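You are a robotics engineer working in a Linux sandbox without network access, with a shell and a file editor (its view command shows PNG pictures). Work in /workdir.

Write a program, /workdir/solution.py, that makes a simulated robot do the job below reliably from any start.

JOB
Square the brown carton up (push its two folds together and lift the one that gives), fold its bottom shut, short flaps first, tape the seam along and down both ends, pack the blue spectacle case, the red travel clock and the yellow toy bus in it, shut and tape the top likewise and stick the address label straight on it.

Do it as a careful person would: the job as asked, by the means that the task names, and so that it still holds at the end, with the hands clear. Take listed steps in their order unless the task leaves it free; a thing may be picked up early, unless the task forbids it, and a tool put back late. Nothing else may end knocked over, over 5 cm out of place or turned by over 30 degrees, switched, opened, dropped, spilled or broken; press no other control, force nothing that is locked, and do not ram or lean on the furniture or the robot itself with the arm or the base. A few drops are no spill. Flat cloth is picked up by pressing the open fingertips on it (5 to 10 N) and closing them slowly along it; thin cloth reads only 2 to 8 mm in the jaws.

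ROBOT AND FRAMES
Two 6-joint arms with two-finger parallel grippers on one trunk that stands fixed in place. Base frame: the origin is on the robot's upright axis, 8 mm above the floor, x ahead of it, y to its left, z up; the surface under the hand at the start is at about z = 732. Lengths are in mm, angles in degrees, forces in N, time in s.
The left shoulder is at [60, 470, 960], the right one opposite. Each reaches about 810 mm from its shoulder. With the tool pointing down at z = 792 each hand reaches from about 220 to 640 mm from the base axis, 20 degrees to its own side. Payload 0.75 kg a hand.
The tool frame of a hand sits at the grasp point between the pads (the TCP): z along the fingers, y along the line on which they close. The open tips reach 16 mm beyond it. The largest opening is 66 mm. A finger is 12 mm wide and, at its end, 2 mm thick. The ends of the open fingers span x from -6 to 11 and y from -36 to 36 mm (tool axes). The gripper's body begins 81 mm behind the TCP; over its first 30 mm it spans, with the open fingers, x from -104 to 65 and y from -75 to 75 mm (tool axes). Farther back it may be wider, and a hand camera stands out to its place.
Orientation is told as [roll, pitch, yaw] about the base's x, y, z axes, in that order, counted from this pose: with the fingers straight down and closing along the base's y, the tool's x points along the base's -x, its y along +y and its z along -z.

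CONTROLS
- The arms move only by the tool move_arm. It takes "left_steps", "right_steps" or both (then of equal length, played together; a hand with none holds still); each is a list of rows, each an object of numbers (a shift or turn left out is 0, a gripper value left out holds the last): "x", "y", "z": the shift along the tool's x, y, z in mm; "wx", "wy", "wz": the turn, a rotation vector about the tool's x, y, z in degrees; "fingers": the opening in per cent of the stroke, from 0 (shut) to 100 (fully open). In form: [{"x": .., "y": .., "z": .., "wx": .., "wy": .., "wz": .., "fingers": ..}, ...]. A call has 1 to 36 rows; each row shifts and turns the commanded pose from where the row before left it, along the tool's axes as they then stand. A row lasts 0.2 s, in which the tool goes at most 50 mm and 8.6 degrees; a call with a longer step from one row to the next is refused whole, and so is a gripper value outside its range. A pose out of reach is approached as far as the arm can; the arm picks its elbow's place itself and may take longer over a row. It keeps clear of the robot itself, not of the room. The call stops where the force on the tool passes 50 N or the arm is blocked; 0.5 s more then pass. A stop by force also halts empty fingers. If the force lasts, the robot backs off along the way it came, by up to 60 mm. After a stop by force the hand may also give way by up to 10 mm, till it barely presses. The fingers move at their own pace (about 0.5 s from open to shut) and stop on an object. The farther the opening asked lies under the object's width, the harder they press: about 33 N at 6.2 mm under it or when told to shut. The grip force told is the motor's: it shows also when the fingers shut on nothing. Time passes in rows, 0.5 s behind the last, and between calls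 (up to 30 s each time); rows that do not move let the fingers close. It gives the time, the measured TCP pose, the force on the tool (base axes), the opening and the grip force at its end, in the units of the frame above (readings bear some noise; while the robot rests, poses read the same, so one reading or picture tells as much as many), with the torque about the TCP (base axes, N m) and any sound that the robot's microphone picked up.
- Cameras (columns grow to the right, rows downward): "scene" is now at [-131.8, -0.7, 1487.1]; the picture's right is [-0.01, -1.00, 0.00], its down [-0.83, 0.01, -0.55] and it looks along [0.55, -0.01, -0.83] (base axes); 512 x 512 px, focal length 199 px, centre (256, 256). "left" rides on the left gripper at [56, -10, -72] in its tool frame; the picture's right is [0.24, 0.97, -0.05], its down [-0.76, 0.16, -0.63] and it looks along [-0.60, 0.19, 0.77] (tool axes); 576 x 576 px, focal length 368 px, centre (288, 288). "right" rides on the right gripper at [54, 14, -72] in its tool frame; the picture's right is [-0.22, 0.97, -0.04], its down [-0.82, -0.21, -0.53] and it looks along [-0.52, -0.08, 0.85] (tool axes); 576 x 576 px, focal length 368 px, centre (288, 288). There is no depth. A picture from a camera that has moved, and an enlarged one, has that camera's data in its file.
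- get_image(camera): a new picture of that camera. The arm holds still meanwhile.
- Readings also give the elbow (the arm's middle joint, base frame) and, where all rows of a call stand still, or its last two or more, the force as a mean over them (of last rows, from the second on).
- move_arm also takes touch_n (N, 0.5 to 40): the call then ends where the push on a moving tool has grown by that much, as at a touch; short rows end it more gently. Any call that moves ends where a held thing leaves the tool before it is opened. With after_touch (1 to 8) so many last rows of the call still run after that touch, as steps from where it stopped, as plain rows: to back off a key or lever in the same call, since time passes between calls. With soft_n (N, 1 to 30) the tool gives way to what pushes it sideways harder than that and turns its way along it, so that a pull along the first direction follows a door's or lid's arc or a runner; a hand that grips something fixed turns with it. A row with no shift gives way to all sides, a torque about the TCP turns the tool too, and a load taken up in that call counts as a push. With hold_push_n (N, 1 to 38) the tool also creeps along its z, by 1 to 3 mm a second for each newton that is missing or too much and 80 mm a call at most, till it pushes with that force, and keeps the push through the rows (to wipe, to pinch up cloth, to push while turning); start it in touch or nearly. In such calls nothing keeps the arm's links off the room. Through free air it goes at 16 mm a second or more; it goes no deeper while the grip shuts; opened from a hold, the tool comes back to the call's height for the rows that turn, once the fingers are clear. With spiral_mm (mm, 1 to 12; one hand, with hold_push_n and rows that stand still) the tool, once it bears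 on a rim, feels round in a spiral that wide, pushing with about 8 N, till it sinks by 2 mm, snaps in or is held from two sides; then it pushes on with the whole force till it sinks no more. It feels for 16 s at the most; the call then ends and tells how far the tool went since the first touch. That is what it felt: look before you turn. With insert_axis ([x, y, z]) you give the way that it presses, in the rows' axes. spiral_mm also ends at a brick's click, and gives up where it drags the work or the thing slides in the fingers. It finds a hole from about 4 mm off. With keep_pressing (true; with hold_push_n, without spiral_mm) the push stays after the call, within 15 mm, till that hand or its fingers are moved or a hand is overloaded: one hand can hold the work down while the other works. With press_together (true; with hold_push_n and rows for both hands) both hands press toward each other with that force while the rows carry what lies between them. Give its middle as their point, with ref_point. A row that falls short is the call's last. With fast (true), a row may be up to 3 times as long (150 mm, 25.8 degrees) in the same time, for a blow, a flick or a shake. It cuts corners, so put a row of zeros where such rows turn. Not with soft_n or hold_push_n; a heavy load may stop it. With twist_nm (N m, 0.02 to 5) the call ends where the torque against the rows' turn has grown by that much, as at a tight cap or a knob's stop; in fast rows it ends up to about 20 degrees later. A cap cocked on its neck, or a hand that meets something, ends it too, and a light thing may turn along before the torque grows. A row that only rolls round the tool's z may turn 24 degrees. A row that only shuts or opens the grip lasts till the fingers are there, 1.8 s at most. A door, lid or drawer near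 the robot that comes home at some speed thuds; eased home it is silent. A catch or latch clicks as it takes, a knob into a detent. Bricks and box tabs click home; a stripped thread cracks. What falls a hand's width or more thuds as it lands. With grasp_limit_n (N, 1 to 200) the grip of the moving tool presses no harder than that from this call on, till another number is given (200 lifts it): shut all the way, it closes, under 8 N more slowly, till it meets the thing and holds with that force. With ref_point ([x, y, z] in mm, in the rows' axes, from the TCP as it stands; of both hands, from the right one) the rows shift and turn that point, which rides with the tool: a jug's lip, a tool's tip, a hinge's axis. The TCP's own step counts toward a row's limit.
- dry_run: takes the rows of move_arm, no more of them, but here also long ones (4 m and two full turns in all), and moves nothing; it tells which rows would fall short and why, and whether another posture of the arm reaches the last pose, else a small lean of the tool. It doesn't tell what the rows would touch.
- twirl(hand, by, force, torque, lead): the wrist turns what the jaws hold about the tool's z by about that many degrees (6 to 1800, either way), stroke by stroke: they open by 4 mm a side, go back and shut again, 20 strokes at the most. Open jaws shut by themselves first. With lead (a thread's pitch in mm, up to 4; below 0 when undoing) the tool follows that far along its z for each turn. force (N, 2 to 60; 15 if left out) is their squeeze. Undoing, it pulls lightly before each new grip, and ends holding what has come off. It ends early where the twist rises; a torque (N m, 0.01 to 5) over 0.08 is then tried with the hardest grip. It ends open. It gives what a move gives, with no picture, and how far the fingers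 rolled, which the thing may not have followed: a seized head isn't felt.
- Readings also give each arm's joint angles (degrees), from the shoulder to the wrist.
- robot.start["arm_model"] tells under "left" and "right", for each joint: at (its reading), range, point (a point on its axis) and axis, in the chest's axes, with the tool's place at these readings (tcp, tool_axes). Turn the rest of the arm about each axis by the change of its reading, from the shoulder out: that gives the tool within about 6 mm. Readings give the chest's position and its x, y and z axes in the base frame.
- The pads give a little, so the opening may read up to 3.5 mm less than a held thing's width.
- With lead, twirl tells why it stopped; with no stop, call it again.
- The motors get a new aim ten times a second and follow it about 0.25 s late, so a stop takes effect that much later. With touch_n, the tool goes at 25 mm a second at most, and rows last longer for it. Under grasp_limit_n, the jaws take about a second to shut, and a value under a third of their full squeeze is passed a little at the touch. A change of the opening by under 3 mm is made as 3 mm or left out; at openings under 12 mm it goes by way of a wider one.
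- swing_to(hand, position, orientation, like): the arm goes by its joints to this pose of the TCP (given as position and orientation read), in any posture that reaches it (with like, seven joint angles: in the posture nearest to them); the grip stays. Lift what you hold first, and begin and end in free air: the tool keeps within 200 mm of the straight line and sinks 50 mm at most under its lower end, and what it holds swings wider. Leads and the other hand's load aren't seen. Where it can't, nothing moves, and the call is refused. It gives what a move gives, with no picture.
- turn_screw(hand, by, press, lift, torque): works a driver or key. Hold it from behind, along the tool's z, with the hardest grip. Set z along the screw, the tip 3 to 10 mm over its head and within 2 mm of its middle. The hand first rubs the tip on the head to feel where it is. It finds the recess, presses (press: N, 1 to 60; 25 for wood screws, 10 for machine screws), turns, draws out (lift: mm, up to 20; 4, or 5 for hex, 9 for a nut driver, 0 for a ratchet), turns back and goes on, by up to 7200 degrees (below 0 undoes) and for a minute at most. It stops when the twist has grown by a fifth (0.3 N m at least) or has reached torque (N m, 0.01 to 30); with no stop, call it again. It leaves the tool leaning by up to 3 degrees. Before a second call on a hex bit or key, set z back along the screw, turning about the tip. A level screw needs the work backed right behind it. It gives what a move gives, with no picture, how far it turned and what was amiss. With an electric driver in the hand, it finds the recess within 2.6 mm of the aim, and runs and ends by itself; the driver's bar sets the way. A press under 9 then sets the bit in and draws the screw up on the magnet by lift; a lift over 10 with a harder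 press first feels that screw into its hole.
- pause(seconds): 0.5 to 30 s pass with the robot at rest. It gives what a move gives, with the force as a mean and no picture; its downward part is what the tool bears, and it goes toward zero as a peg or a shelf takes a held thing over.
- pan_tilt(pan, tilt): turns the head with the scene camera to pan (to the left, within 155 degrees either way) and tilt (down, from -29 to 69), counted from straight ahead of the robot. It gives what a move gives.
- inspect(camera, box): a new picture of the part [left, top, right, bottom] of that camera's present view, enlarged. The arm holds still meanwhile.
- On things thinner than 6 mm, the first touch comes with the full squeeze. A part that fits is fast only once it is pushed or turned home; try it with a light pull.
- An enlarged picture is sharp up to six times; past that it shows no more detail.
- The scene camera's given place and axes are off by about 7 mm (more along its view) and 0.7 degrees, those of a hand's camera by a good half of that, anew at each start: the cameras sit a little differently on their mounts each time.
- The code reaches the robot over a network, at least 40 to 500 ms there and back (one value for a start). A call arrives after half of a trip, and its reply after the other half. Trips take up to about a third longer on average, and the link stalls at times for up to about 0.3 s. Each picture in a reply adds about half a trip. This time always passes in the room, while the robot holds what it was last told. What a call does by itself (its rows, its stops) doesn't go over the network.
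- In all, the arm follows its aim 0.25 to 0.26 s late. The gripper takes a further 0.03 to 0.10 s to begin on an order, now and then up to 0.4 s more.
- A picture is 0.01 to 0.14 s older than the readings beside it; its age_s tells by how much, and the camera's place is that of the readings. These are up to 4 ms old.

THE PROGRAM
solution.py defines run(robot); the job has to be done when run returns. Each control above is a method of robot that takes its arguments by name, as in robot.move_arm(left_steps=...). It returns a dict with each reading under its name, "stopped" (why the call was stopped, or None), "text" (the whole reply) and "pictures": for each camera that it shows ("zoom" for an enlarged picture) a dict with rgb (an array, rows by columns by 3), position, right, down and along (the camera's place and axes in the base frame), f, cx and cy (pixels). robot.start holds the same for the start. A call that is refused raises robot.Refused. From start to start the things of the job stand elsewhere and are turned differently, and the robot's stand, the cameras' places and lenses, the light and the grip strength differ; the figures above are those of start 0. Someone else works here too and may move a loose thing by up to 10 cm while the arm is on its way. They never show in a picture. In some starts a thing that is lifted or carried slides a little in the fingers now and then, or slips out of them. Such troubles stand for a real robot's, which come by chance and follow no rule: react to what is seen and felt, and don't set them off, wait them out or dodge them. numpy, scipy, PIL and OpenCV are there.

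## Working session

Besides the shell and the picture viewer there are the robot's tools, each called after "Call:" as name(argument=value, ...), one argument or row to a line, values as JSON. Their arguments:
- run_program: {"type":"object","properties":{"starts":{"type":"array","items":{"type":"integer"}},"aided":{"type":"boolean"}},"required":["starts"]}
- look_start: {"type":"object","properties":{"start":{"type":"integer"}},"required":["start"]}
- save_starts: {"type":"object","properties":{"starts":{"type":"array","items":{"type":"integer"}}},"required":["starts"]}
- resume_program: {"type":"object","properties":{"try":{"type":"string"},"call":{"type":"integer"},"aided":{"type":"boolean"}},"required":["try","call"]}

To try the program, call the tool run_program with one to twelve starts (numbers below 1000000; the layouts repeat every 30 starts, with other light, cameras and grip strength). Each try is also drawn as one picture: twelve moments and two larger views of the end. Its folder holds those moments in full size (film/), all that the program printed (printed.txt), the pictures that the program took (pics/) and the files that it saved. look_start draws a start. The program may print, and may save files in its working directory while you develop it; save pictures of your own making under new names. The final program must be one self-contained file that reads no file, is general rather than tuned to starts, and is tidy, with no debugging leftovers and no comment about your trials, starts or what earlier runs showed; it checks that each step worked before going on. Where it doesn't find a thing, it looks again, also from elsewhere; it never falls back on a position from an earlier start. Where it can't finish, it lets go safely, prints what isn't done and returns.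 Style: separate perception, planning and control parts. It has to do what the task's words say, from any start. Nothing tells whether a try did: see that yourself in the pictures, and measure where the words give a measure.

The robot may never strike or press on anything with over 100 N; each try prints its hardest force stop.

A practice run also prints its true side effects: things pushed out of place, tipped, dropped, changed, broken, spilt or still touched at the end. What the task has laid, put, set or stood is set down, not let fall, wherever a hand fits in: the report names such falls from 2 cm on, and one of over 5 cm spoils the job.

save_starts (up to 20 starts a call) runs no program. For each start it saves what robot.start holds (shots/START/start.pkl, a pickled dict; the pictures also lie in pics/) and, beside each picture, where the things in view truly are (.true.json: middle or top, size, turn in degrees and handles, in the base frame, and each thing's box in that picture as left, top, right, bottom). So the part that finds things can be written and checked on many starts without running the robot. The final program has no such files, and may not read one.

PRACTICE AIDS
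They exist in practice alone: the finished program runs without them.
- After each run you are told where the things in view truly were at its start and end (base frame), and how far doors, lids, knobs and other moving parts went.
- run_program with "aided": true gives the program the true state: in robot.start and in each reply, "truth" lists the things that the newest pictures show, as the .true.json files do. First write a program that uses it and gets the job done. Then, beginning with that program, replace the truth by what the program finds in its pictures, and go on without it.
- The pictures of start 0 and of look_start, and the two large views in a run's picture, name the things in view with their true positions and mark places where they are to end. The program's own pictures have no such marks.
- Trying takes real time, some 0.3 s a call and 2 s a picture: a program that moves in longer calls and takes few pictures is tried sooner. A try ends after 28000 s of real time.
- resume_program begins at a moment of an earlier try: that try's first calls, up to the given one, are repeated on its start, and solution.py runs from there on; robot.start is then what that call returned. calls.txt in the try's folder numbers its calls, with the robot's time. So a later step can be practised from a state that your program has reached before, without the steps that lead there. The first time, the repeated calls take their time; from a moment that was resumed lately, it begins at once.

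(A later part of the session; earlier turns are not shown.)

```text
truly, at the end (base frame, mm): brown carton middle [409.0, -126.0, 790.0], turned -45.0 degrees; blue spectacle case middle [401.0, -172.0, 761.0], turned -53.0 degrees; red travel clock middle [363.0, -169.0, 795.0], turned -109.0 degrees; yellow toy bus middle [344.0, -203.0, 764.0], turned -38.0 degrees; address label middle [370.0, -159.0, 842.0], turned -134.0 degrees; red tape gun middle [351.0, -685.0, 766.0], turned 43.0 degrees; brown carton back top flap middle [337.0, -206.0, 840.0], turned to 90.1 degrees (shut 90.0, open 0.0); brown carton right top flap middle [409.0, -230.0, 836.0], turned to 89.9 degrees (shut 90.0, open 0.0)
truly, parts that move: brown carton back wall turns from 90 (shut) to 0 (open) degrees: 178 at the start, 45 to 178 on the way, 92.8 at the end; brown carton back top flap turns from 90 (shut) to 0 (open) degrees: 0 at the start, -69.8 to 90.3 on the way, 90.1 at the end; brown carton front top flap turns from 90 (shut) to 0 (open) degrees: 0 at the start, -74.8 to 90.3 on the way, 90.2 at the end; brown carton left wall turns from 90 (shut) to 0 (open) degrees: 2 at the start, 2 to 135 on the way, 87.2 at the end; brown carton left top flap turns from 90 (shut) to 0 (open) degrees: 0 at the start, 0 to 166.6 on the way, 89.9 at the end; brown carton back bottom flap turns from 90 (shut) to 0 (open) degrees: 0 at the start, -14.2 to 90.4 on the way, 90 at the end; brown carton front bottom flap turns from 90 (shut) to 0 (open) degrees: 0 at the start, -0.2 to 90.4 on the way, 90 at the end; brown carton left bottom flap turns from 90 (shut) to 0 (open) degrees: 0 at the start, 0 to 170.4 on the way, 89.7 at the end
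The parcel is packed, taped and labelled.

start 214: the program ran to its end; ended at 1609 s after 644 calls; force stops 0; side effects: none; picture: runs/144_start214/film.png
truly, at the start (base frame, mm): blue spectacle case middle [366.0, 375.0, 760.0], turned -109.0 degrees; brown carton inside top [400.0, 7.0, 816.0], turned -138.0 degrees; red travel clock middle [483.0, 356.0, 756.0], turned -135.0 degrees; yellow toy bus middle [307.0, 162.0, 764.0], turned 124.0 degrees; address label middle [455.0, 172.0, 818.0], turned -74.0 degrees; brown carton back wall middle [324.0, -119.0, 753.0], turned to 178.0 degrees (shut 90.0, open 0.0); brown carton back bottom flap middle [267.0, -54.0, 753.0], turned to 0.0 degrees (shut 90.0, open 0.0); brown carton back top flap middle [382.0, -184.0, 753.0], turned to 0.0 degrees (shut 90.0, open 0.0); brown carton front bottom flap middle [372.0, 38.0, 744.0], turned to 0.0 degrees (shut 90.0, open 0.0); label feeder middle [480.0, 179.0, 780.0], turned -74.0 degrees; brown carton left wall middle [455.0, -3.0, 750.0], turned to 2.0 degrees (shut 90.0, open 0.0); brown carton left bottom flap middle [401.0, 59.0, 750.0], turned to 0.0 degrees (shut 90.0, open 0.0); brown carton front top flap middle [486.0, -91.0, 744.0], turned to 0.0 degrees (shut 90.0, open 0.0); brown carton left top flap middle [510.0, -64.0, 750.0], turned to 0.0 degrees (shut 90.0, open 0.0); red tape gun middle [406.0, -407.0, 771.0], turned 53.0 degrees
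truly, at the end (base frame, mm): brown carton middle [439.0, -27.0, 795.0], turned -39.0 degrees; blue spectacle case middle [421.0, -75.0, 767.0], turned 142.0 degrees; red travel clock middle [373.0, -73.0, 802.0], turned -115.0 degrees; address label middle [403.0, -65.0, 849.0], turned -130.0 degrees; red tape gun middle [412.0, -400.0, 771.0], turned 50.0 degrees; label feeder middle [480.0, 179.0, 780.0], turned -74.0 degrees
truly, parts that move: brown carton back wall turns from 90 (shut) to 0 (open) degrees: 178 at the start, 45 to 178 on the way, 88.5 at the end; brown carton back bottom flap turns from 90 (shut) to 0 (open) degrees: 0 at the start, -16.9 to 90.6 on the way, 90 at the end; brown carton back top flap turns from 90 (shut) to 0 (open) degrees: 0 at the start, -67.4 to 90.3 on the way, 88.7 at the end; brown carton front bottom flap turns from 90 (shut) to 0 (open) degrees: 0 at the start, -1.5 to 90.5 on the way, 90 at the end; brown carton left wall turns from 90 (shut) to 0 (open) degrees: 2 at the start, 2 to 135 on the way, 91.5 at the end; brown carton left bottom flap turns from 90 (shut) to 0 (open) degrees: 0 at the start, 0 to 162.1 on the way, 89.7 at the end; brown carton front top flap turns from 90 (shut) to 0 (open) degrees: 0 at the start, -76.2 to 88.8 on the way, 88.8 at the end; brown carton left top flap turns from 90 (shut) to 0 (open) degrees: 0 at the start, 0 to 111 on the way, 89.6 at the end
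The parcel is packed, taped and labelled.

start 215: the program ran to its end; ended at 1437 s after 485 calls; force stops 0; side effects: none; picture: runs/144_start215/film.png
truly, at the start (base frame, mm): brown carton middle [360.0, -204.0, 747.0], turned -89.0 degrees; blue spectacle case middle [367.0, 181.0, 764.0], turned -167.0 degrees; brown carton inside top [315.0, -205.0, 819.0], turned -89.0 degrees; red travel clock middle [522.0, 252.0, 758.0], turned -119.0 degrees; yellow toy bus middle [310.0, -5.0, 764.0], turned 15.0 degrees; address label middle [515.0, -9.0, 821.0], turned -69.0 degrees; brown carton left wall middle [359.0, -169.0, 754.0], turned to 2.0 degrees (shut 90.0, open 0.0); brown carton left bottom flap middle [277.0, -170.0, 754.0], turned to 0.0 degrees (shut 90.0, open 0.0); brown carton back wall middle [362.0, -344.0, 756.0], turned to 178.0 degrees (shut 90.0, open 0.0); brown carton front bottom flap middle [273.0, -205.0, 747.0], turned to 0.0 degrees (shut 90.0, open 0.0); brown carton back bottom flap middle [275.0, -345.0, 756.0], turned to 0.0 degrees (shut 90.0, open 0.0); brown carton left top flap middle [442.0, -168.0, 754.0], turned to 0.0 degrees (shut 90.0, open 0.0); brown carton front top flap middle [446.0, -203.0, 747.0], turned to 0.0 degrees (shut 90.0, open 0.0); brown carton back top flap middle [448.0, -343.0, 756.0], turned to 0.0 degrees (shut 90.0, open 0.0); label feeder middle [540.0, 0.0, 783.0], turned -69.0 degrees; parcel leaflet middle [719.0, -318.0, 878.0], turned -85.0 degrees
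truly, at the end (base frame, mm): brown carton middle [444.0, -121.0, 798.0], turned -43.0 degrees; blue spectacle case middle [436.0, -169.0, 772.0], turned 134.0 degrees; brown carton inside top [395.0, -174.0, 754.0], turned -43.0 degrees; red travel clock middle [408.0, -197.0, 802.0], turned 140.0 degrees; yellow toy bus middle [373.0, -203.0, 768.0], turned 139.0 degrees; address label middle [406.0, -156.0, 851.0], turned -132.0 degrees; red tape gun middle [439.0, -569.0, 775.0], turned -27.0 degrees; brown carton back top flap middle [373.0, -203.0, 849.0], turned to 90.2 degrees (shut 90.0, open 0.0)
truly, parts that move: brown carton left wall turns from 90 (shut) to 0 (open) degrees: 2 at the start, 2 to 135 on the way, 88.2 at the end; brown carton left bottom flap turns from 90 (shut) to 0 (open) degrees: 0 at the start, 0 to 162.8 on the way, 89.7 at the end; brown carton back wall turns from 90 (shut) to 0 (open) degrees: 178 at the start, 45 to 178 on the way, 91.8 at the end; brown carton front bottom flap turns from 90 (shut) to 0 (open) degrees: 0 at the start, 0 to 90.4 on the way, 90 at the end; brown carton back bottom flap turns from 90 (shut) to 0 (open) degrees: 0 at the start, -15.9 to 90.4 on the way, 90 at the end; brown carton left top flap turns from 90 (shut) to 0 (open) degrees: 0 at the start, 0 to 166.2 on the way, 91.2 at the end; brown carton front top flap turns from 90 (shut) to 0 (open) degrees: 0 at the start, -75.7 to 90.4 on the way, 90.2 at the end; brown carton back top flap turns from 90 (shut) to 0 (open) degrees: 0 at the start, -70.1 to 90.4 on the way, 90.2 at the end
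The parcel is packed, taped and labelled.

start 216: the program ran to its end; ended at 586 s after 232 calls; force stops 0; side effects: wj carton is still touched; wj carton left is still touched; wj carton back bottom is still touched; picture: runs/144_start216/film.png
truly, at the start (base frame, mm): brown carton middle [453.0, -69.0, 736.0], turned -77.0 degrees; blue spectacle case middle [570.0, 219.0, 751.0], turned 59.0 degrees; brown carton inside top [409.0, -79.0, 807.0], turned -77.0 degrees; red travel clock middle [398.0, 332.0, 747.0], turned -32.0 degrees; yellow toy bus middle [454.0, 198.0, 753.0], turned -152.0 degrees; address label middle [596.0, 51.0, 809.0], turned -87.0 degrees; brown carton back bottom flap middle [399.0, -225.0, 744.0], turned to 0.0 degrees (shut 90.0, open 0.0); brown carton front bottom flap middle [368.0, -88.0, 736.0], turned to 0.0 degrees (shut 90.0, open 0.0); brown carton left bottom flap middle [364.0, -53.0, 742.0], turned to 0.0 degrees (shut 90.0, open 0.0); brown carton back wall middle [483.0, -206.0, 744.0], turned to 178.0 degrees (shut 90.0, open 0.0); brown carton left wall middle [445.0, -35.0, 742.0], turned to 2.0 degrees (shut 90.0, open 0.0); brown carton back top flap middle [568.0, -187.0, 744.0], turned to 0.0 degrees (shut 90.0, open 0.0); brown carton front top flap middle [537.0, -50.0, 736.0], turned to 0.0 degrees (shut 90.0, open 0.0); brown carton left top flap middle [525.0, -17.0, 742.0], turned to 0.0 degrees (shut 90.0, open 0.0); label feeder middle [622.0, 53.0, 771.0], turned -87.0 degrees; red tape gun middle [534.0, -480.0, 763.0], turned -31.0 degrees
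truly, at the end (base frame, mm): blue spectacle case middle [570.0, 219.0, 751.0], turned 59.0 degrees; brown carton inside top [245.0, 411.0, 983.0], turned -32.0 degrees; red travel clock middle [398.0, 332.0, 747.0], turned -32.0 degrees; yellow toy bus middle [454.0, 198.0, 753.0], turned -152.0 degrees; address label middle [596.0, 51.0, 809.0], turned -87.0 degrees; brown carton back bottom flap middle [260.0, 420.0, 1015.0], turned to 90.2 degrees (shut 90.0, open 0.0); brown carton back wall middle [293.0, 472.0, 1016.0], turned to 92.6 degrees (shut 90.0, open 0.0); brown carton left bottom flap middle [186.0, 445.0, 987.0], turned to 89.9 degrees (shut 90.0, open 0.0); brown carton front bottom flap middle [229.0, 391.0, 956.0], turned to 90.2 degrees (shut 90.0, open 0.0); brown carton right bottom flap middle [307.0, 371.0, 980.0], turned to 89.9 degrees (shut 90.0, open 0.0); brown carton left wall middle [175.0, 499.0, 965.0], turned to 87.4 degrees (shut 90.0, open 0.0); brown carton back top flap middle [328.0, 534.0, 967.0], turned to -0.6 degrees (shut 90.0, open 0.0); brown carton left top flap middle [209.0, 558.0, 918.0], turned to 0.1 degrees (shut 90.0, open 0.0); brown carton front top flap middle [272.0, 473.0, 850.0], turned to 0.3 degrees (shut 90.0, open 0.0)
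truly, parts that move: brown carton back bottom flap turns from 90 (shut) to 0 (open) degrees: 0 at the start, -13.3 to 90.4 on the way, 90.2 at the end; brown carton front bottom flap turns from 90 (shut) to 0 (open) degrees: 0 at the start, -3.1 to 90.3 on the way, 90.2 at the end; brown carton left bottom flap turns from 90 (shut) to 0 (open) degrees: 0 at the start, 0 to 159.8 on the way, 89.9 at the end; brown carton back wall turns from 90 (shut) to 0 (open) degrees: 178 at the start, 45 to 178 on the way, 92.6 at the end; brown carton left wall turns from 90 (shut) to 0 (open) degrees: 2 at the start, 2 to 135 on the way, 87.4 at the end; brown carton back top flap turns from 90 (shut) to 0 (open) degrees: 0 at the start, -1.5 to 5.9 on the way, -0.6 at the end; brown carton front top flap turns from 90 (shut) to 0 (open) degrees: 0 at the start, -1.3 to 1.9 on the way, 0.3 at the end; brown carton left top flap turns from 90 (shut) to 0 (open) degrees: 0 at the start, 0 to 0.1 on the way, 0.1 at the end
Stopped, since the carton is not to be seen in the shape that it should have. Not done: taping the bottom; turning it over; spreading its top flaps; packing the spectacle case, the toy bus and the travel clock; folding the top shut; taping the top; sticking the address label on.

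start 217: the program ran to its end; ended at 1609 s after 647 calls; force stops 0; side effects: none; picture: runs/144_start217/film.png
truly, at the start (base frame, mm): brown carton middle [450.0, -135.0, 742.0], turned -83.0 degrees; blue spectacle case middle [340.0, 236.0, 757.0], turned -102.0 degrees; brown carton inside top [406.0, -141.0, 814.0], turned -83.0 degrees; red travel clock middle [529.0, 280.0, 753.0], turned 81.0 degrees; yellow toy bus middle [321.0, 82.0, 761.0], turned -157.0 degrees; address label middle [573.0, 134.0, 815.0], turned -91.0 degrees; brown carton left bottom flap middle [364.0, -111.0, 748.0], turned to 0.0 degrees (shut 90.0, open 0.0); brown carton front bottom flap middle [364.0, -146.0, 742.0], turned to 0.0 degrees (shut 90.0, open 0.0); brown carton left wall middle [445.0, -100.0, 748.0], turned to 2.0 degrees (shut 90.0, open 0.0); brown carton back bottom flap middle [383.0, -285.0, 751.0], turned to 0.0 degrees (shut 90.0, open 0.0); brown carton back wall middle [468.0, -274.0, 751.0], turned to 178.0 degrees (shut 90.0, open 0.0); brown carton left top flap middle [527.0, -90.0, 748.0], turned to 0.0 degrees (shut 90.0, open 0.0); label feeder middle [599.0, 134.0, 778.0], turned -91.0 degrees; brown carton front top flap middle [536.0, -124.0, 742.0], turned to 0.0 degrees (shut 90.0, open 0.0); brown carton back top flap middle [554.0, -263.0, 751.0], turned to 0.0 degrees (shut 90.0, open 0.0)
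truly, at the end (base frame, mm): brown carton middle [352.0, -136.0, 862.0], turned -43.0 degrees; blue spectacle case middle [340.0, 236.0, 757.0], turned -102.0 degrees; brown carton inside top [401.0, -83.0, 906.0], turned -43.0 degrees; red travel clock middle [529.0, 280.0, 753.0], turned 81.0 degrees; yellow toy bus middle [321.0, 82.0, 761.0], turned -157.0 degrees; address label middle [573.0, 134.0, 815.0], turned -91.0 degrees
truly, parts that move: brown carton left bottom flap turns from 90 (shut) to 0 (open) degrees: 0 at the start, 0 to 168.4 on the way, 90.6 at the end; brown carton front bottom flap turns from 90 (shut) to 0 (open) degrees: 0 at the start, -0.1 to 90.4 on the way, 90.3 at the end; brown carton left wall turns from 90 (shut) to 0 (open) degrees: 2 at the start, 2 to 135 on the way, 89.8 at the end; brown carton back bottom flap turns from 90 (shut) to 0 (open) degrees: 0 at the start, -15.7 to 90.4 on the way, 90.4 at the end; brown carton back wall turns from 90 (shut) to 0 (open) degrees: 178 at the start, 45 to 178 on the way, 90.2 at the end; brown carton left top flap turns from 90 (shut) to 0 (open) degrees: 0 at the start, 0 to 0 on the way, -0 at the end; brown carton front top flap turns from 90 (shut) to 0 (open) degrees: 0 at the start, 0 to 4.4 on the way, 0.5 at the end; brown carton back top flap turns from 90 (shut) to 0 (open) degrees: 0 at the start, -2.7 to 12.9 on the way, -0.3 at the end
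Once more, since the right hand has missed or lost what it was to hold.
Once more, since the right hand has missed or lost what it was to hold.
Once more, since the tape gun was not at its place.
Once more, since the tape gun was not at its place.
Once more, since the tape does not reach down the right end.
Once more, since the tape does not reach down the right end.
Once more, since the tape gun was not at its place.
Once more, since the tape does not reach down the right end.
Once more, since the tape does not reach down the right end.
Once more, since the right hand has missed or lost what it was to hold.
Once more, since the tape gun had to be turned over.
Once more, since the tape gun had to be turned over.
Once more, since the tape gun is not where it was.
Once more, since the tape gun had to be turned over.
Once more, since the tape gun had to be turned over.
Once more, since the tape gun is not where it was.
Once more, since the tape gun is not where it was.
Once more, since the tape gun is not where it was.
Once more, since the tape gun is not where it was.
Once more, since the tape gun is not where it was.
Once more, since the tape gun is not where it was.
Once more, since the tape gun is not where it was.
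Once more, since the tape gun is not where it was.
Once more, since the tape gun is not where it was.
Once more, since the tape gun is not where it was.
Once more, since the tape gun is not where it was.
Stopped, since the tape gun is not where it was. Not done: taping the bottom; turning it over; spreading its top flaps; packing the spectacle case, the toy bus and the travel clock; folding the top shut; taping the top; sticking the address label on.

start 218: the program ran to its end; ended at 1307 s after 473 calls; force stops 0; side effects: none; picture: runs/144_start218/film.png
truly, at the start (base frame, mm): brown carton middle [437.0, -151.0, 735.0], turned -91.0 degrees; blue spectacle case middle [570.0, 256.0, 751.0], turned 130.0 degrees; brown carton inside top [393.0, -150.0, 807.0], turned -91.0 degrees; red travel clock middle [433.0, 32.0, 746.0], turned 152.0 degrees; yellow toy bus middle [473.0, 128.0, 752.0], turned 114.0 degrees; address label middle [580.0, 29.0, 808.0], turned -97.0 degrees; brown carton front bottom flap middle [351.0, -149.0, 735.0], turned to 0.0 degrees (shut 90.0, open 0.0); brown carton left bottom flap middle [356.0, -114.0, 741.0], turned to 0.0 degrees (shut 90.0, open 0.0); brown carton left wall middle [438.0, -116.0, 741.0], turned to 2.0 degrees (shut 90.0, open 0.0); brown carton back bottom flap middle [348.0, -289.0, 744.0], turned to 0.0 degrees (shut 90.0, open 0.0); brown carton back wall middle [434.0, -291.0, 744.0], turned to 178.0 degrees (shut 90.0, open 0.0); brown carton left top flap middle [520.0, -118.0, 741.0], turned to 0.0 degrees (shut 90.0, open 0.0); brown carton front top flap middle [523.0, -153.0, 735.0], turned to 0.0 degrees (shut 90.0, open 0.0); brown carton back top flap middle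 [520.0, -293.0, 744.0], turned to 0.0 degrees (shut 90.0, open 0.0); label feeder middle [606.0, 26.0, 771.0], turned -97.0 degrees; parcel leaflet middle [745.0, -335.0, 866.0], turned -88.0 degrees
truly, at the end (base frame, mm): brown carton middle [463.0, -38.0, 786.0], turned -47.0 degrees; blue spectacle case middle [448.0, -95.0, 758.0], turned 133.0 degrees; brown carton inside top [410.0, -87.0, 741.0], turned -47.0 degrees; red travel clock middle [413.0, -105.0, 790.0], turned 42.0 degrees; yellow toy bus middle [395.0, -126.0, 757.0], turned 131.0 degrees; address label middle [420.0, -75.0, 838.0], turned -138.0 degrees; red tape gun middle [481.0, -647.0, 762.0], turned -52.0 degrees
truly, parts that move: brown carton front bottom flap turns from 90 (shut) to 0 (open) degrees: 0 at the start, 0 to 90.3 on the way, 90 at the end; brown carton left bottom flap turns from 90 (shut) to 0 (open) degrees: 0 at the start, 0 to 162.5 on the way, 89.7 at the end; brown carton left wall turns from 90 (shut) to 0 (open) degrees: 2 at the start, 2 to 135 on the way, 88.4 at the end; brown carton back bottom flap turns from 90 (shut) to 0 (open) degrees: 0 at the start, -16.1 to 90.4 on the way, 90 at the end; brown carton back wall turns from 90 (shut) to 0 (open) degrees: 178 at the start, 45 to 178 on the way, 91.6 at the end; brown carton left top flap turns from 90 (shut) to 0 (open) degrees: 0 at the start, 0 to 165.1 on the way, 89.9 at the end; brown carton front top flap turns from 90 (shut) to 0 (open) degrees: 0 at the start, -73 to 90.4 on the way, 90.3 at the end; brown carton back top flap turns from 90 (shut) to 0 (open) degrees: 0 at the start, -70.2 to 90.3 on the way, 90.2 at the end
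The parcel is packed, taped and labelled.

start 219: the program ran to its end; ended at 1505 s after 584 calls; force stops 0; side effects: none; picture: runs/144_start219/film.png
truly, at the start (base frame, mm): blue spectacle case middle [615.0, 78.0, 766.0], turned -123.0 degrees; brown carton inside top [293.0, -297.0, 821.0], turned -81.0 degrees; red travel clock middle [352.0, -25.0, 761.0], turned -89.0 degrees; yellow toy bus middle [421.0, -69.0, 768.0], turned -115.0 degrees; address label middle [549.0, -136.0, 823.0], turned -74.0 degrees; brown carton back wall middle [360.0, -428.0, 758.0], turned to 178.0 degrees (shut 90.0, open 0.0); brown carton back bottom flap middle [275.0, -442.0, 758.0], turned to 0.0 degrees (shut 90.0, open 0.0); brown carton back top flap middle [445.0, -413.0, 758.0], turned to 0.0 degrees (shut 90.0, open 0.0); brown carton front bottom flap middle [252.0, -304.0, 749.0], turned to 0.0 degrees (shut 90.0, open 0.0); brown carton left wall middle [332.0, -255.0, 756.0], turned to 2.0 degrees (shut 90.0, open 0.0); brown carton left bottom flap middle [250.0, -268.0, 756.0], turned to 0.0 degrees (shut 90.0, open 0.0); brown carton front top flap middle [423.0, -275.0, 749.0], turned to 0.0 degrees (shut 90.0, open 0.0); brown carton left top flap middle [413.0, -241.0, 756.0], turned to 0.0 degrees (shut 90.0, open 0.0); red tape gun middle [308.0, -702.0, 777.0], turned 48.0 degrees; parcel leaflet middle [696.0, -523.0, 880.0], turned -108.0 degrees; label feeder middle [574.0, -129.0, 785.0], turned -74.0 degrees
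truly, at the end (base frame, mm): brown carton middle [364.0, -178.0, 800.0], turned -45.0 degrees; address label middle [323.0, -214.0, 853.0], turned -137.0 degrees; red tape gun middle [316.0, -697.0, 777.0], turned 46.0 degrees; brown carton right top flap middle [365.0, -282.0, 847.0], turned to 89.7 degrees (shut 90.0, open 0.0); brown carton back top flap middle [292.0, -258.0, 851.0], turned to 89.8 degrees (shut 90.0, open 0.0); brown carton back wall middle [267.0, -283.0, 800.0], turned to 92.5 degrees (shut 90.0, open 0.0); brown carton right wall middle [391.0, -306.0, 800.0], turned to 87.5 degrees (shut 90.0, open 0.0); brown carton front top flap middle [339.0, -203.0, 851.0], turned to 89.2 degrees (shut 90.0, open 0.0); brown carton left top flap middle [266.0, -179.0, 847.0], turned to 89.9 degrees (shut 90.0, open 0.0)
truly, parts that move: brown carton back wall turns from 90 (shut) to 0 (open) degrees: 178 at the start, 45 to 178 on the way, 92.5 at the end; brown carton back bottom flap turns from 90 (shut) to 0 (open) degrees: 0 at the start, -19.7 to 90.4 on the way, 90 at the end; brown carton back top flap turns from 90 (shut) to 0 (open) degrees: 0 at the start, -71 to 90.4 on the way, 89.8 at the end; brown carton front bottom flap turns from 90 (shut) to 0 (open) degrees: 0 at the start, 0 to 90.4 on the way, 90 at the end; brown carton left wall turns from 90 (shut) to 0 (open) degrees: 2 at the start, 2 to 135 on the way, 87.5 at the end; brown carton left bottom flap turns from 90 (shut) to 0 (open) degrees: 0 at the start, 0 to 164.8 on the way, 89.7 at the end; brown carton front top flap turns from 90 (shut) to 0 (open) degrees: 0 at the start, -77 to 90.3 on the way, 89.2 at the end; brown carton left top flap turns from 90 (shut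) to 0 (open) degrees: 0 at the start, 0 to 168.3 on the way, 89.9 at the end
Once more, since the spectacle case had to be pulled nearer.
Once more, since the left hand has missed or lost what it was to hold.
Once more, since the hands have missed or lost the carton.
The parcel is packed, taped and labelled.

start 220: the program ran to its end; ended at 1481 s after 561 calls; force stops 0; side effects: none; picture: runs/144_start220/film.png
truly, at the start (base frame, mm): blue spectacle case middle [388.0, 142.0, 763.0], turned 30.0 degrees; brown carton inside top [359.0, -156.0, 819.0], turned -109.0 degrees; red travel clock middle [526.0, 250.0, 760.0], turned 143.0 degrees; yellow toy bus middle [367.0, 28.0, 766.0], turned 27.0 degrees; address label middle [551.0, 71.0, 821.0], turned -95.0 degrees; brown carton back top flap middle [438.0, -330.0, 756.0], turned to 0.0 degrees (shut 90.0, open 0.0); brown carton back wall middle [357.0, -303.0, 756.0], turned to 178.0 degrees (shut 90.0, open 0.0); brown carton front top flap middle [483.0, -198.0, 748.0], turned to 0.0 degrees (shut 90.0, open 0.0); brown carton left top flap middle [491.0, -163.0, 754.0], turned to 0.0 degrees (shut 90.0, open 0.0); brown carton left wall middle [413.0, -137.0, 754.0], turned to 2.0 degrees (shut 90.0, open 0.0); brown carton back bottom flap middle [275.0, -275.0, 756.0], turned to 0.0 degrees (shut 90.0, open 0.0); brown carton front bottom flap middle [320.0, -142.0, 748.0], turned to 0.0 degrees (shut 90.0, open 0.0); brown carton left bottom flap middle [335.0, -110.0, 754.0], turned to 0.0 degrees (shut 90.0, open 0.0); red tape gun middle [456.0, -530.0, 775.0], turned -2.0 degrees; parcel leaflet middle [765.0, -346.0, 878.0], turned -88.0 degrees; label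 feeder middle [577.0, 68.0, 783.0], turned -95.0 degrees
truly, at the end (base frame, mm): brown carton middle [417.0, -57.0, 798.0], turned -38.0 degrees; address label middle [387.0, -102.0, 851.0], turned -129.0 degrees; red tape gun middle [465.0, -532.0, 775.0], turned -1.0 degrees
truly, parts that move: brown carton back top flap turns from 90 (shut) to 0 (open) degrees: 0 at the start, -66.5 to 90.4 on the way, 90.2 at the end; brown carton back wall turns from 90 (shut) to 0 (open) degrees: 178 at the start, 45 to 178 on the way, 92.7 at the end; brown carton front top flap turns from 90 (shut) to 0 (open) degrees: 0 at the start, -76.1 to 90.4 on the way, 90.2 at the end; brown carton left top flap turns from 90 (shut) to 0 (open) degrees: 0 at the start, 0 to 166.1 on the way, 90.8 at the end; brown carton left wall turns from 90 (shut) to 0 (open) degrees: 2 at the start, 2 to 135 on the way, 87.3 at the end; brown carton back bottom flap turns from 90 (shut) to 0 (open) degrees: 0 at the start, -14.6 to 90.4 on the way, 90 at the end; brown carton front bottom flap turns from 90 (shut) to 0 (open) degrees: 0 at the start, -0.5 to 90.3 on the way, 90 at the end; brown carton left bottom flap turns from 90 (shut) to 0 (open) degrees: 0 at the start, 0 to 161 on the way, 89.7 at the end
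Once more, since the right hand has missed or lost what it was to hold.
Once more, since the tape gun droops too far.
Once more, since a thing is not where it was.
The parcel is packed, taped and labelled.

start 221: the program ran to its end; ended at 1434 s after 590 calls; force stops 0; side effects: none; picture: runs/144_start221/film.png
truly, at the start (base frame, mm): blue spectacle case middle [360.0, 38.0, 749.0], turned -116.0 degrees; brown carton inside top [264.0, -326.0, 804.0], turned -103.0 degrees; red travel clock middle [484.0, 68.0, 744.0], turned 122.0 degrees; yellow toy bus middle [398.0, -114.0, 750.0], turned 6.0 degrees; address label middle [559.0, -119.0, 806.0], turned -128.0 degrees; brown carton back top flap middle [360.0, -492.0, 741.0], turned to 0.0 degrees (shut 90.0, open 0.0); brown carton back wall middle [275.0, -473.0, 741.0], turned to 178.0 degrees (shut 90.0, open 0.0); brown carton front top flap middle [391.0, -356.0, 732.0], turned to 0.0 degrees (shut 90.0, open 0.0); brown carton left top flap middle [396.0, -321.0, 739.0], turned to 0.0 degrees (shut 90.0, open 0.0); brown carton left bottom flap middle [235.0, -283.0, 739.0], turned to 0.0 degrees (shut 90.0, open 0.0); brown carton left wall middle [315.0, -302.0, 739.0], turned to 2.0 degrees (shut 90.0, open 0.0); brown carton back bottom flap middle [191.0, -453.0, 741.0], turned to 0.0 degrees (shut 90.0, open 0.0); label feeder middle [579.0, -134.0, 768.0], turned -128.0 degrees; red tape gun middle [381.0, -772.0, 759.0], turned 2.0 degrees
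truly, at the end (base frame, mm): brown carton middle [398.0, -79.0, 783.0], turned -46.0 degrees; blue spectacle case middle [384.0, -134.0, 756.0], turned 135.0 degrees; brown carton inside top [346.0, -130.0, 738.0], turned -46.0 degrees; red travel clock middle [357.0, -151.0, 790.0], turned 135.0 degrees; yellow toy bus middle [326.0, -164.0, 756.0], turned 134.0 degrees; address label middle [359.0, -116.0, 836.0], turned -135.0 degrees
truly, parts that move: brown carton back top flap turns from 90 (shut) to 0 (open) degrees: 0 at the start, -68.4 to 90.3 on the way, 89.4 at the end; brown carton back wall turns from 90 (shut) to 0 (open) degrees: 178 at the start, 45 to 178 on the way, 91.2 at the end; brown carton front top flap turns from 90 (shut) to 0 (open) degrees: 0 at the start, -83.1 to 90.3 on the way, 89.6 at the end; brown carton left top flap turns from 90 (shut) to 0 (open) degrees: 0 at the start, 0 to 164.5 on the way, 89.9 at the end; brown carton left bottom flap turns from 90 (shut) to 0 (open) degrees: 0 at the start, 0 to 159.3 on the way, 89.7 at the end; brown carton left wall turns from 90 (shut) to 0 (open) degrees: 2 at the start, 2 to 135 on the way, 88.8 at the end; brown carton back bottom flap turns from 90 (shut) to 0 (open) degrees: 0 at the start, -23.6 to 90.5 on the way, 90 at the end; brown carton front bottom flap turns from 90 (shut) to 0 (open) degrees: 0 at the start, -1.5 to 90.4 on the way, 90 at the end
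Once more, since the toy bus had to be pulled nearer.
The parcel is packed, taped and labelled.
```

```bash
cd /workdir
cp -r src tmp/src_ctx16c; tail -32 runs/144_start216/calls.txt | cut -c1-150; python3 dev/mont.py 4 360 $(ls runs/144_start216/pics/*zoom.png | sort -V | tail -22 | head -8); ls runs/144_start216/pics/*.png | sort -V | tail -32 | xargs -n1 basename | tr '\n' ' '
```

```text
201 504.8 s move_arm
202 506.6 s move_arm
203 506.6 s inspect
204 515.7 s move_arm
205 518.4 s move_arm
206 526.2 s move_arm
207 532.8 s move_arm
208 537.9 s move_arm
209 539.9 s move_arm
210 540.9 s move_arm
211 542.2 s move_arm
212 544.0 s move_arm
213 548.4 s move_arm
214 555.0 s move_arm
215 555.0 s inspect
216 557.0 s inspect
217 558.5 s inspect
218 562.3 s inspect
219 563.8 s inspect
220 568.8 s pan_tilt
221 569.8 s pause
222 569.9 s get_image
223 569.9 s inspect
224 571.5 s inspect
225 576.8 s pan_tilt
226 577.8 s pause
227 577.9 s get_image
228 578.0 s inspect
229 579.4 s inspect
230 584.5 s pan_tilt
231 585.5 s pause
232 585.6 s get_image
099_zoom.png 103_zoom.png 118_zoom.png 122_zoom.png 131_zoom.png 134_zoom.png 143_zoom.png 145_zoom.png 154_zoom.png 157_zoom.png 165_zoom.png 169_zoom.png 187_zoom.png 191_zoom.png 208_zoom.png 209_zoom.png 212_zoom.png 219_zoom.png 222_zoom.png 240_zoom.png 254_zoom.png 255_zoom.png 256_zoom.png 257_zoom.png 258_zoom.png 261_scene.png 262_zoom.png 263_zoom.png 266_scene.png 267_zoom.png 268_zoom.png 271_scene.png 
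```

View /workdir/tmp/m.png

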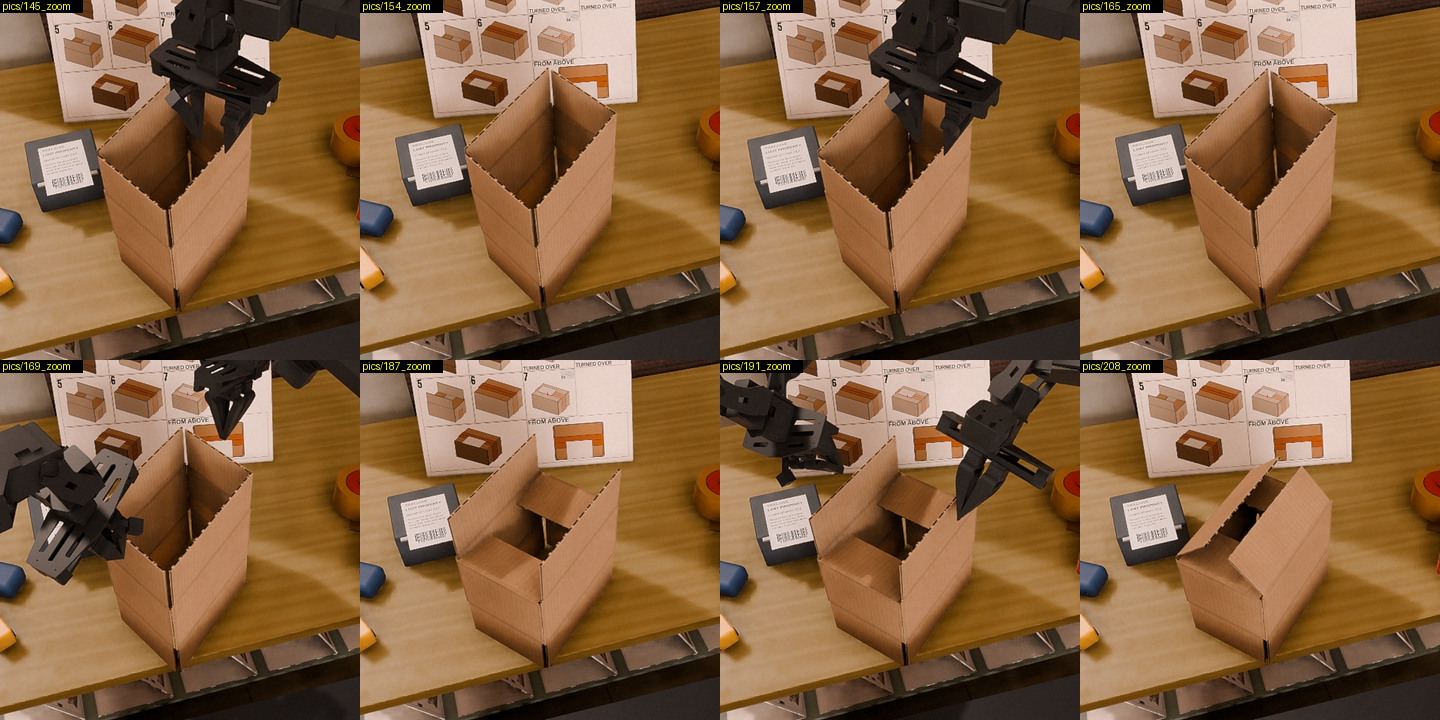

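```bash
cd /workdir; ls runs/144_start216/film; sed -n 183,200p runs/144_start216/calls.txt | tr '\n' ';'; python3 - <<'E'
from PIL import Image
import glob
a=Image.open('/workdir/runs/144_start216/film.png'); a.crop((120,600,520,1000)).save('/workdir/tmp/a.png'); a.crop((760,600,1160,1000)).save('/workdir/tmp/b.png')
Image.open('/workdir/runs/144_start216/pics/261_scene.png').crop((0,100,256,356)).resize((512,512),Image.BICUBIC).save('/workdir/tmp/c.png')
Image.open('/workdir/runs/144_start216/pics/266_scene.png').crop((0,100,256,356)).resize((512,512),Image.BICUBIC).save('/workdir/tmp/d.png')
E
python3 dev/mont.py 3 420 runs/144_start216/pics/{222,240}_zoom.png tmp/{a,b,c,d}.png
```

```text
00_0s.png
01_26s.png
02_52s.png
03_80s.png
04_109s.png
05_147s.png
06_207s.png
07_277s.png
08_351s.png
09_438s.png
10_544s.png
11_586s.png
```

View /workdir/tmp/m.png

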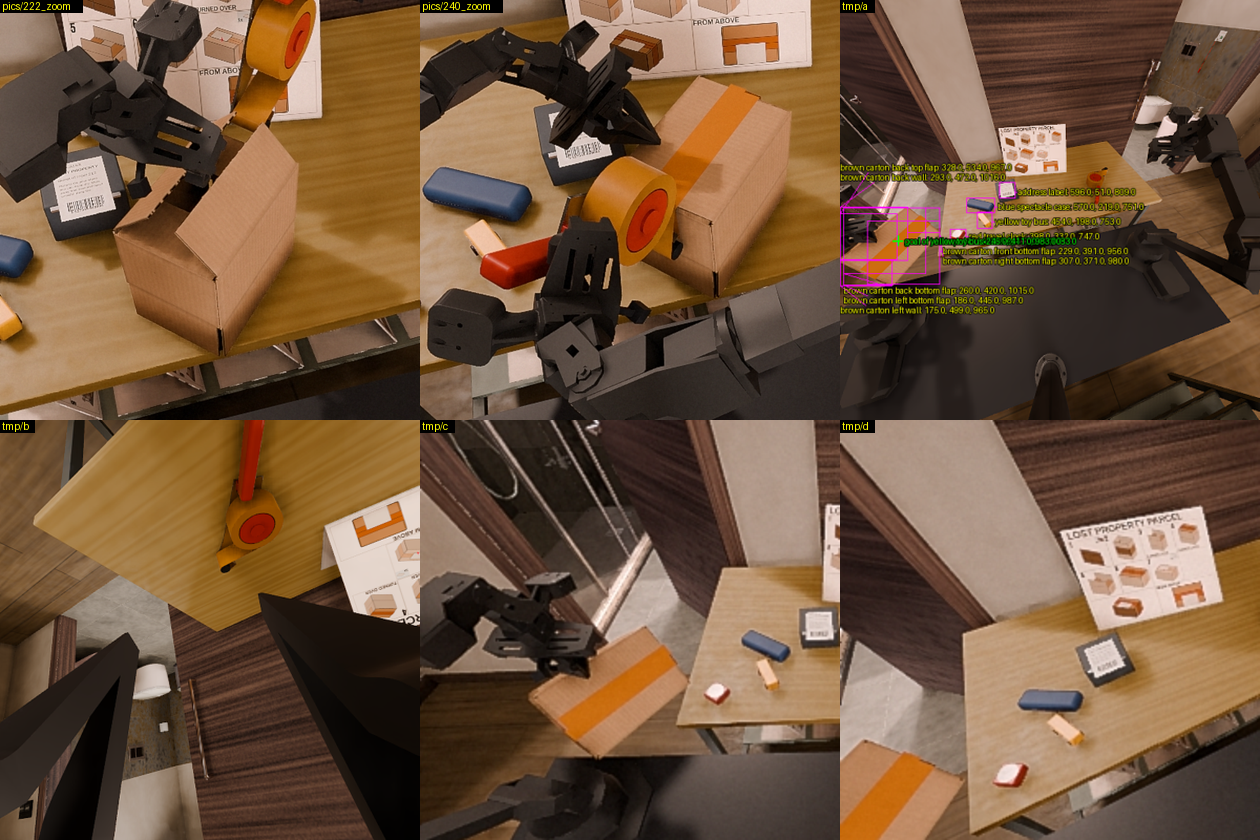

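```bash
cd /workdir; ls runs/144_start217/pics/*right.png | xargs -n1 basename | tr '\n' ' '; python3 dev/mont.py 4 350 $(ls runs/144_start211/pics/*zoom.png | sort -V | tail -36 | awk 'NR%3==2' | sed -n '1p;2p;3p;12p') $(ls runs/144_start217/pics/*right.png | sort -V | tail -4) $(ls runs/144_start217/pics/*zoom.png | sort -V | tail -4)
```

```text
000_right.png 309_right.png 374_right.png 436_right.png 484_right.png 
```

View /workdir/tmp/m.png

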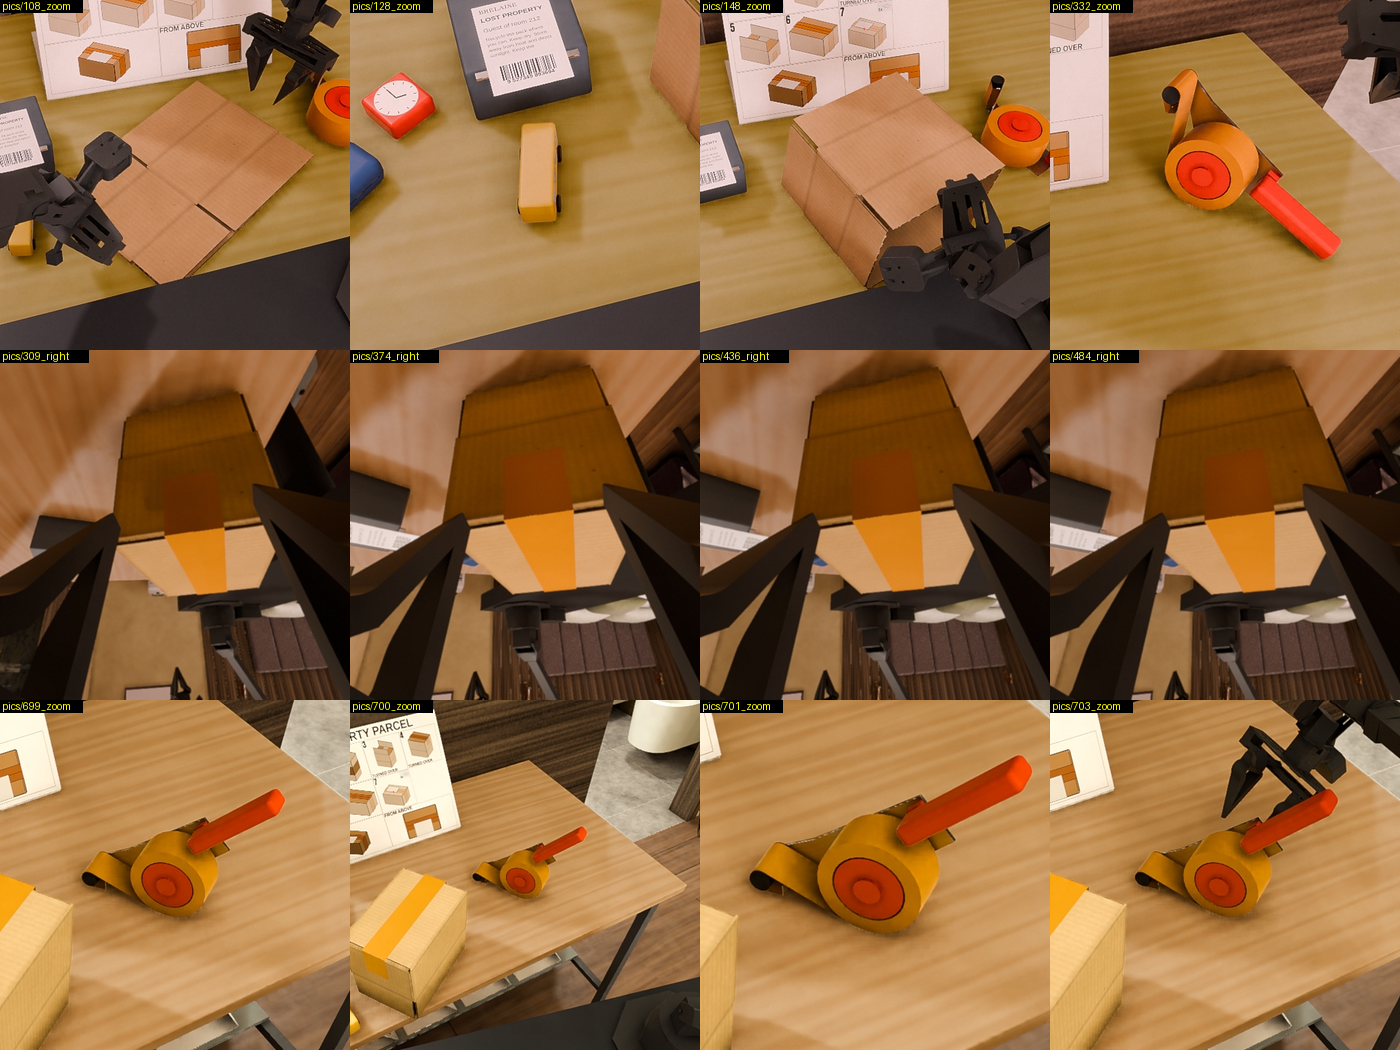

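```bash
cd /workdir; sed -n '/^class Colours/,/^class [A-Z]/p' src/c_picture.py | head -50; grep -n "warmth" src/*.py | cut -c1-140; grep -n "    def look(" -A26 src/g_scene.py | cut -d- -f2-; python3 - <<'E'
from PIL import Image
import numpy as np
for f,t,w in (('309',(318,250),[(235,250),(385,230)]),('374',(310,215),[(220,225),(400,205)])):
    a=np.asarray(Image.open(f'/workdir/runs/144_start217/pics/{f}_right.png').convert('RGB')).astype(float)
    print([a[y-6:y+6,x-6:x+6].mean((0,1)).round().tolist() for x,y in [t]+w])
E
```

```text
src/d_match.py:169:        self.warmth, self.yellowness = warm, level[..., 1] - level[..., 2]
src/g_scene.py:13:    across = sample(Colours(picture, carton.middle).warmth, pixels).reshape(-1, 5)
140:        def look(reach):
            old = self.things[kind]
            return self.find_in(self.view(old.middle, reach + 0.4 * old.size[0]), kind, old.middle, reach)

        was, found = self.things[kind], look(130)
        if found and norm(found.middle - was.middle) < 90:
            return found
        found = (look(320) or found) and (look(60) or kind not in ITEMS and self.things[kind])
        self.things[kind] = found or was
        return found

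    def look_at_gun(self, guess):
        """The pose of the gun in the hand, where it can turn about the jaws and slide between them."""
        def build(v):
            turned = guess @ Pose(GUN_GRIP + v[:3], from_rotvec(v[3:])) @ upright(*-GUN_GRIP, 0)
            return Thing(GUN.face, turned, np.ones(3), 0)

        def judge(v, level):
            return finder.score(build(v), level) - ((v / (90, 20, 60, 20, 400, 60)) ** 2).sum()

        middle = guess.at((200, 0, 30))
        finder = Finder(self.view(middle, 230), middle)
        starts = [(judge(v, 0), *v) for v in grid(steps(10, 10), [0], steps(6, 6), [0], steps(48, 3), steps(6, 6))]
        values, score = max((climb(judge, start, (4, 3, 4, 3, 3, 2)) for start in distinct(starts, 3, 8)),
                            key=lambda fit: fit[1])
        log('gun', f1(values), round(score, 2))
        return build(values).pose if score > 0.6 else None
[[96.0, 42.0, 0.0], [101.0, 53.0, 0.0], [95.0, 50.0, 0.0]]
[[127.0, 56.0, 0.0], [104.0, 53.0, 0.0], [115.0, 61.0, 0.0]]
```

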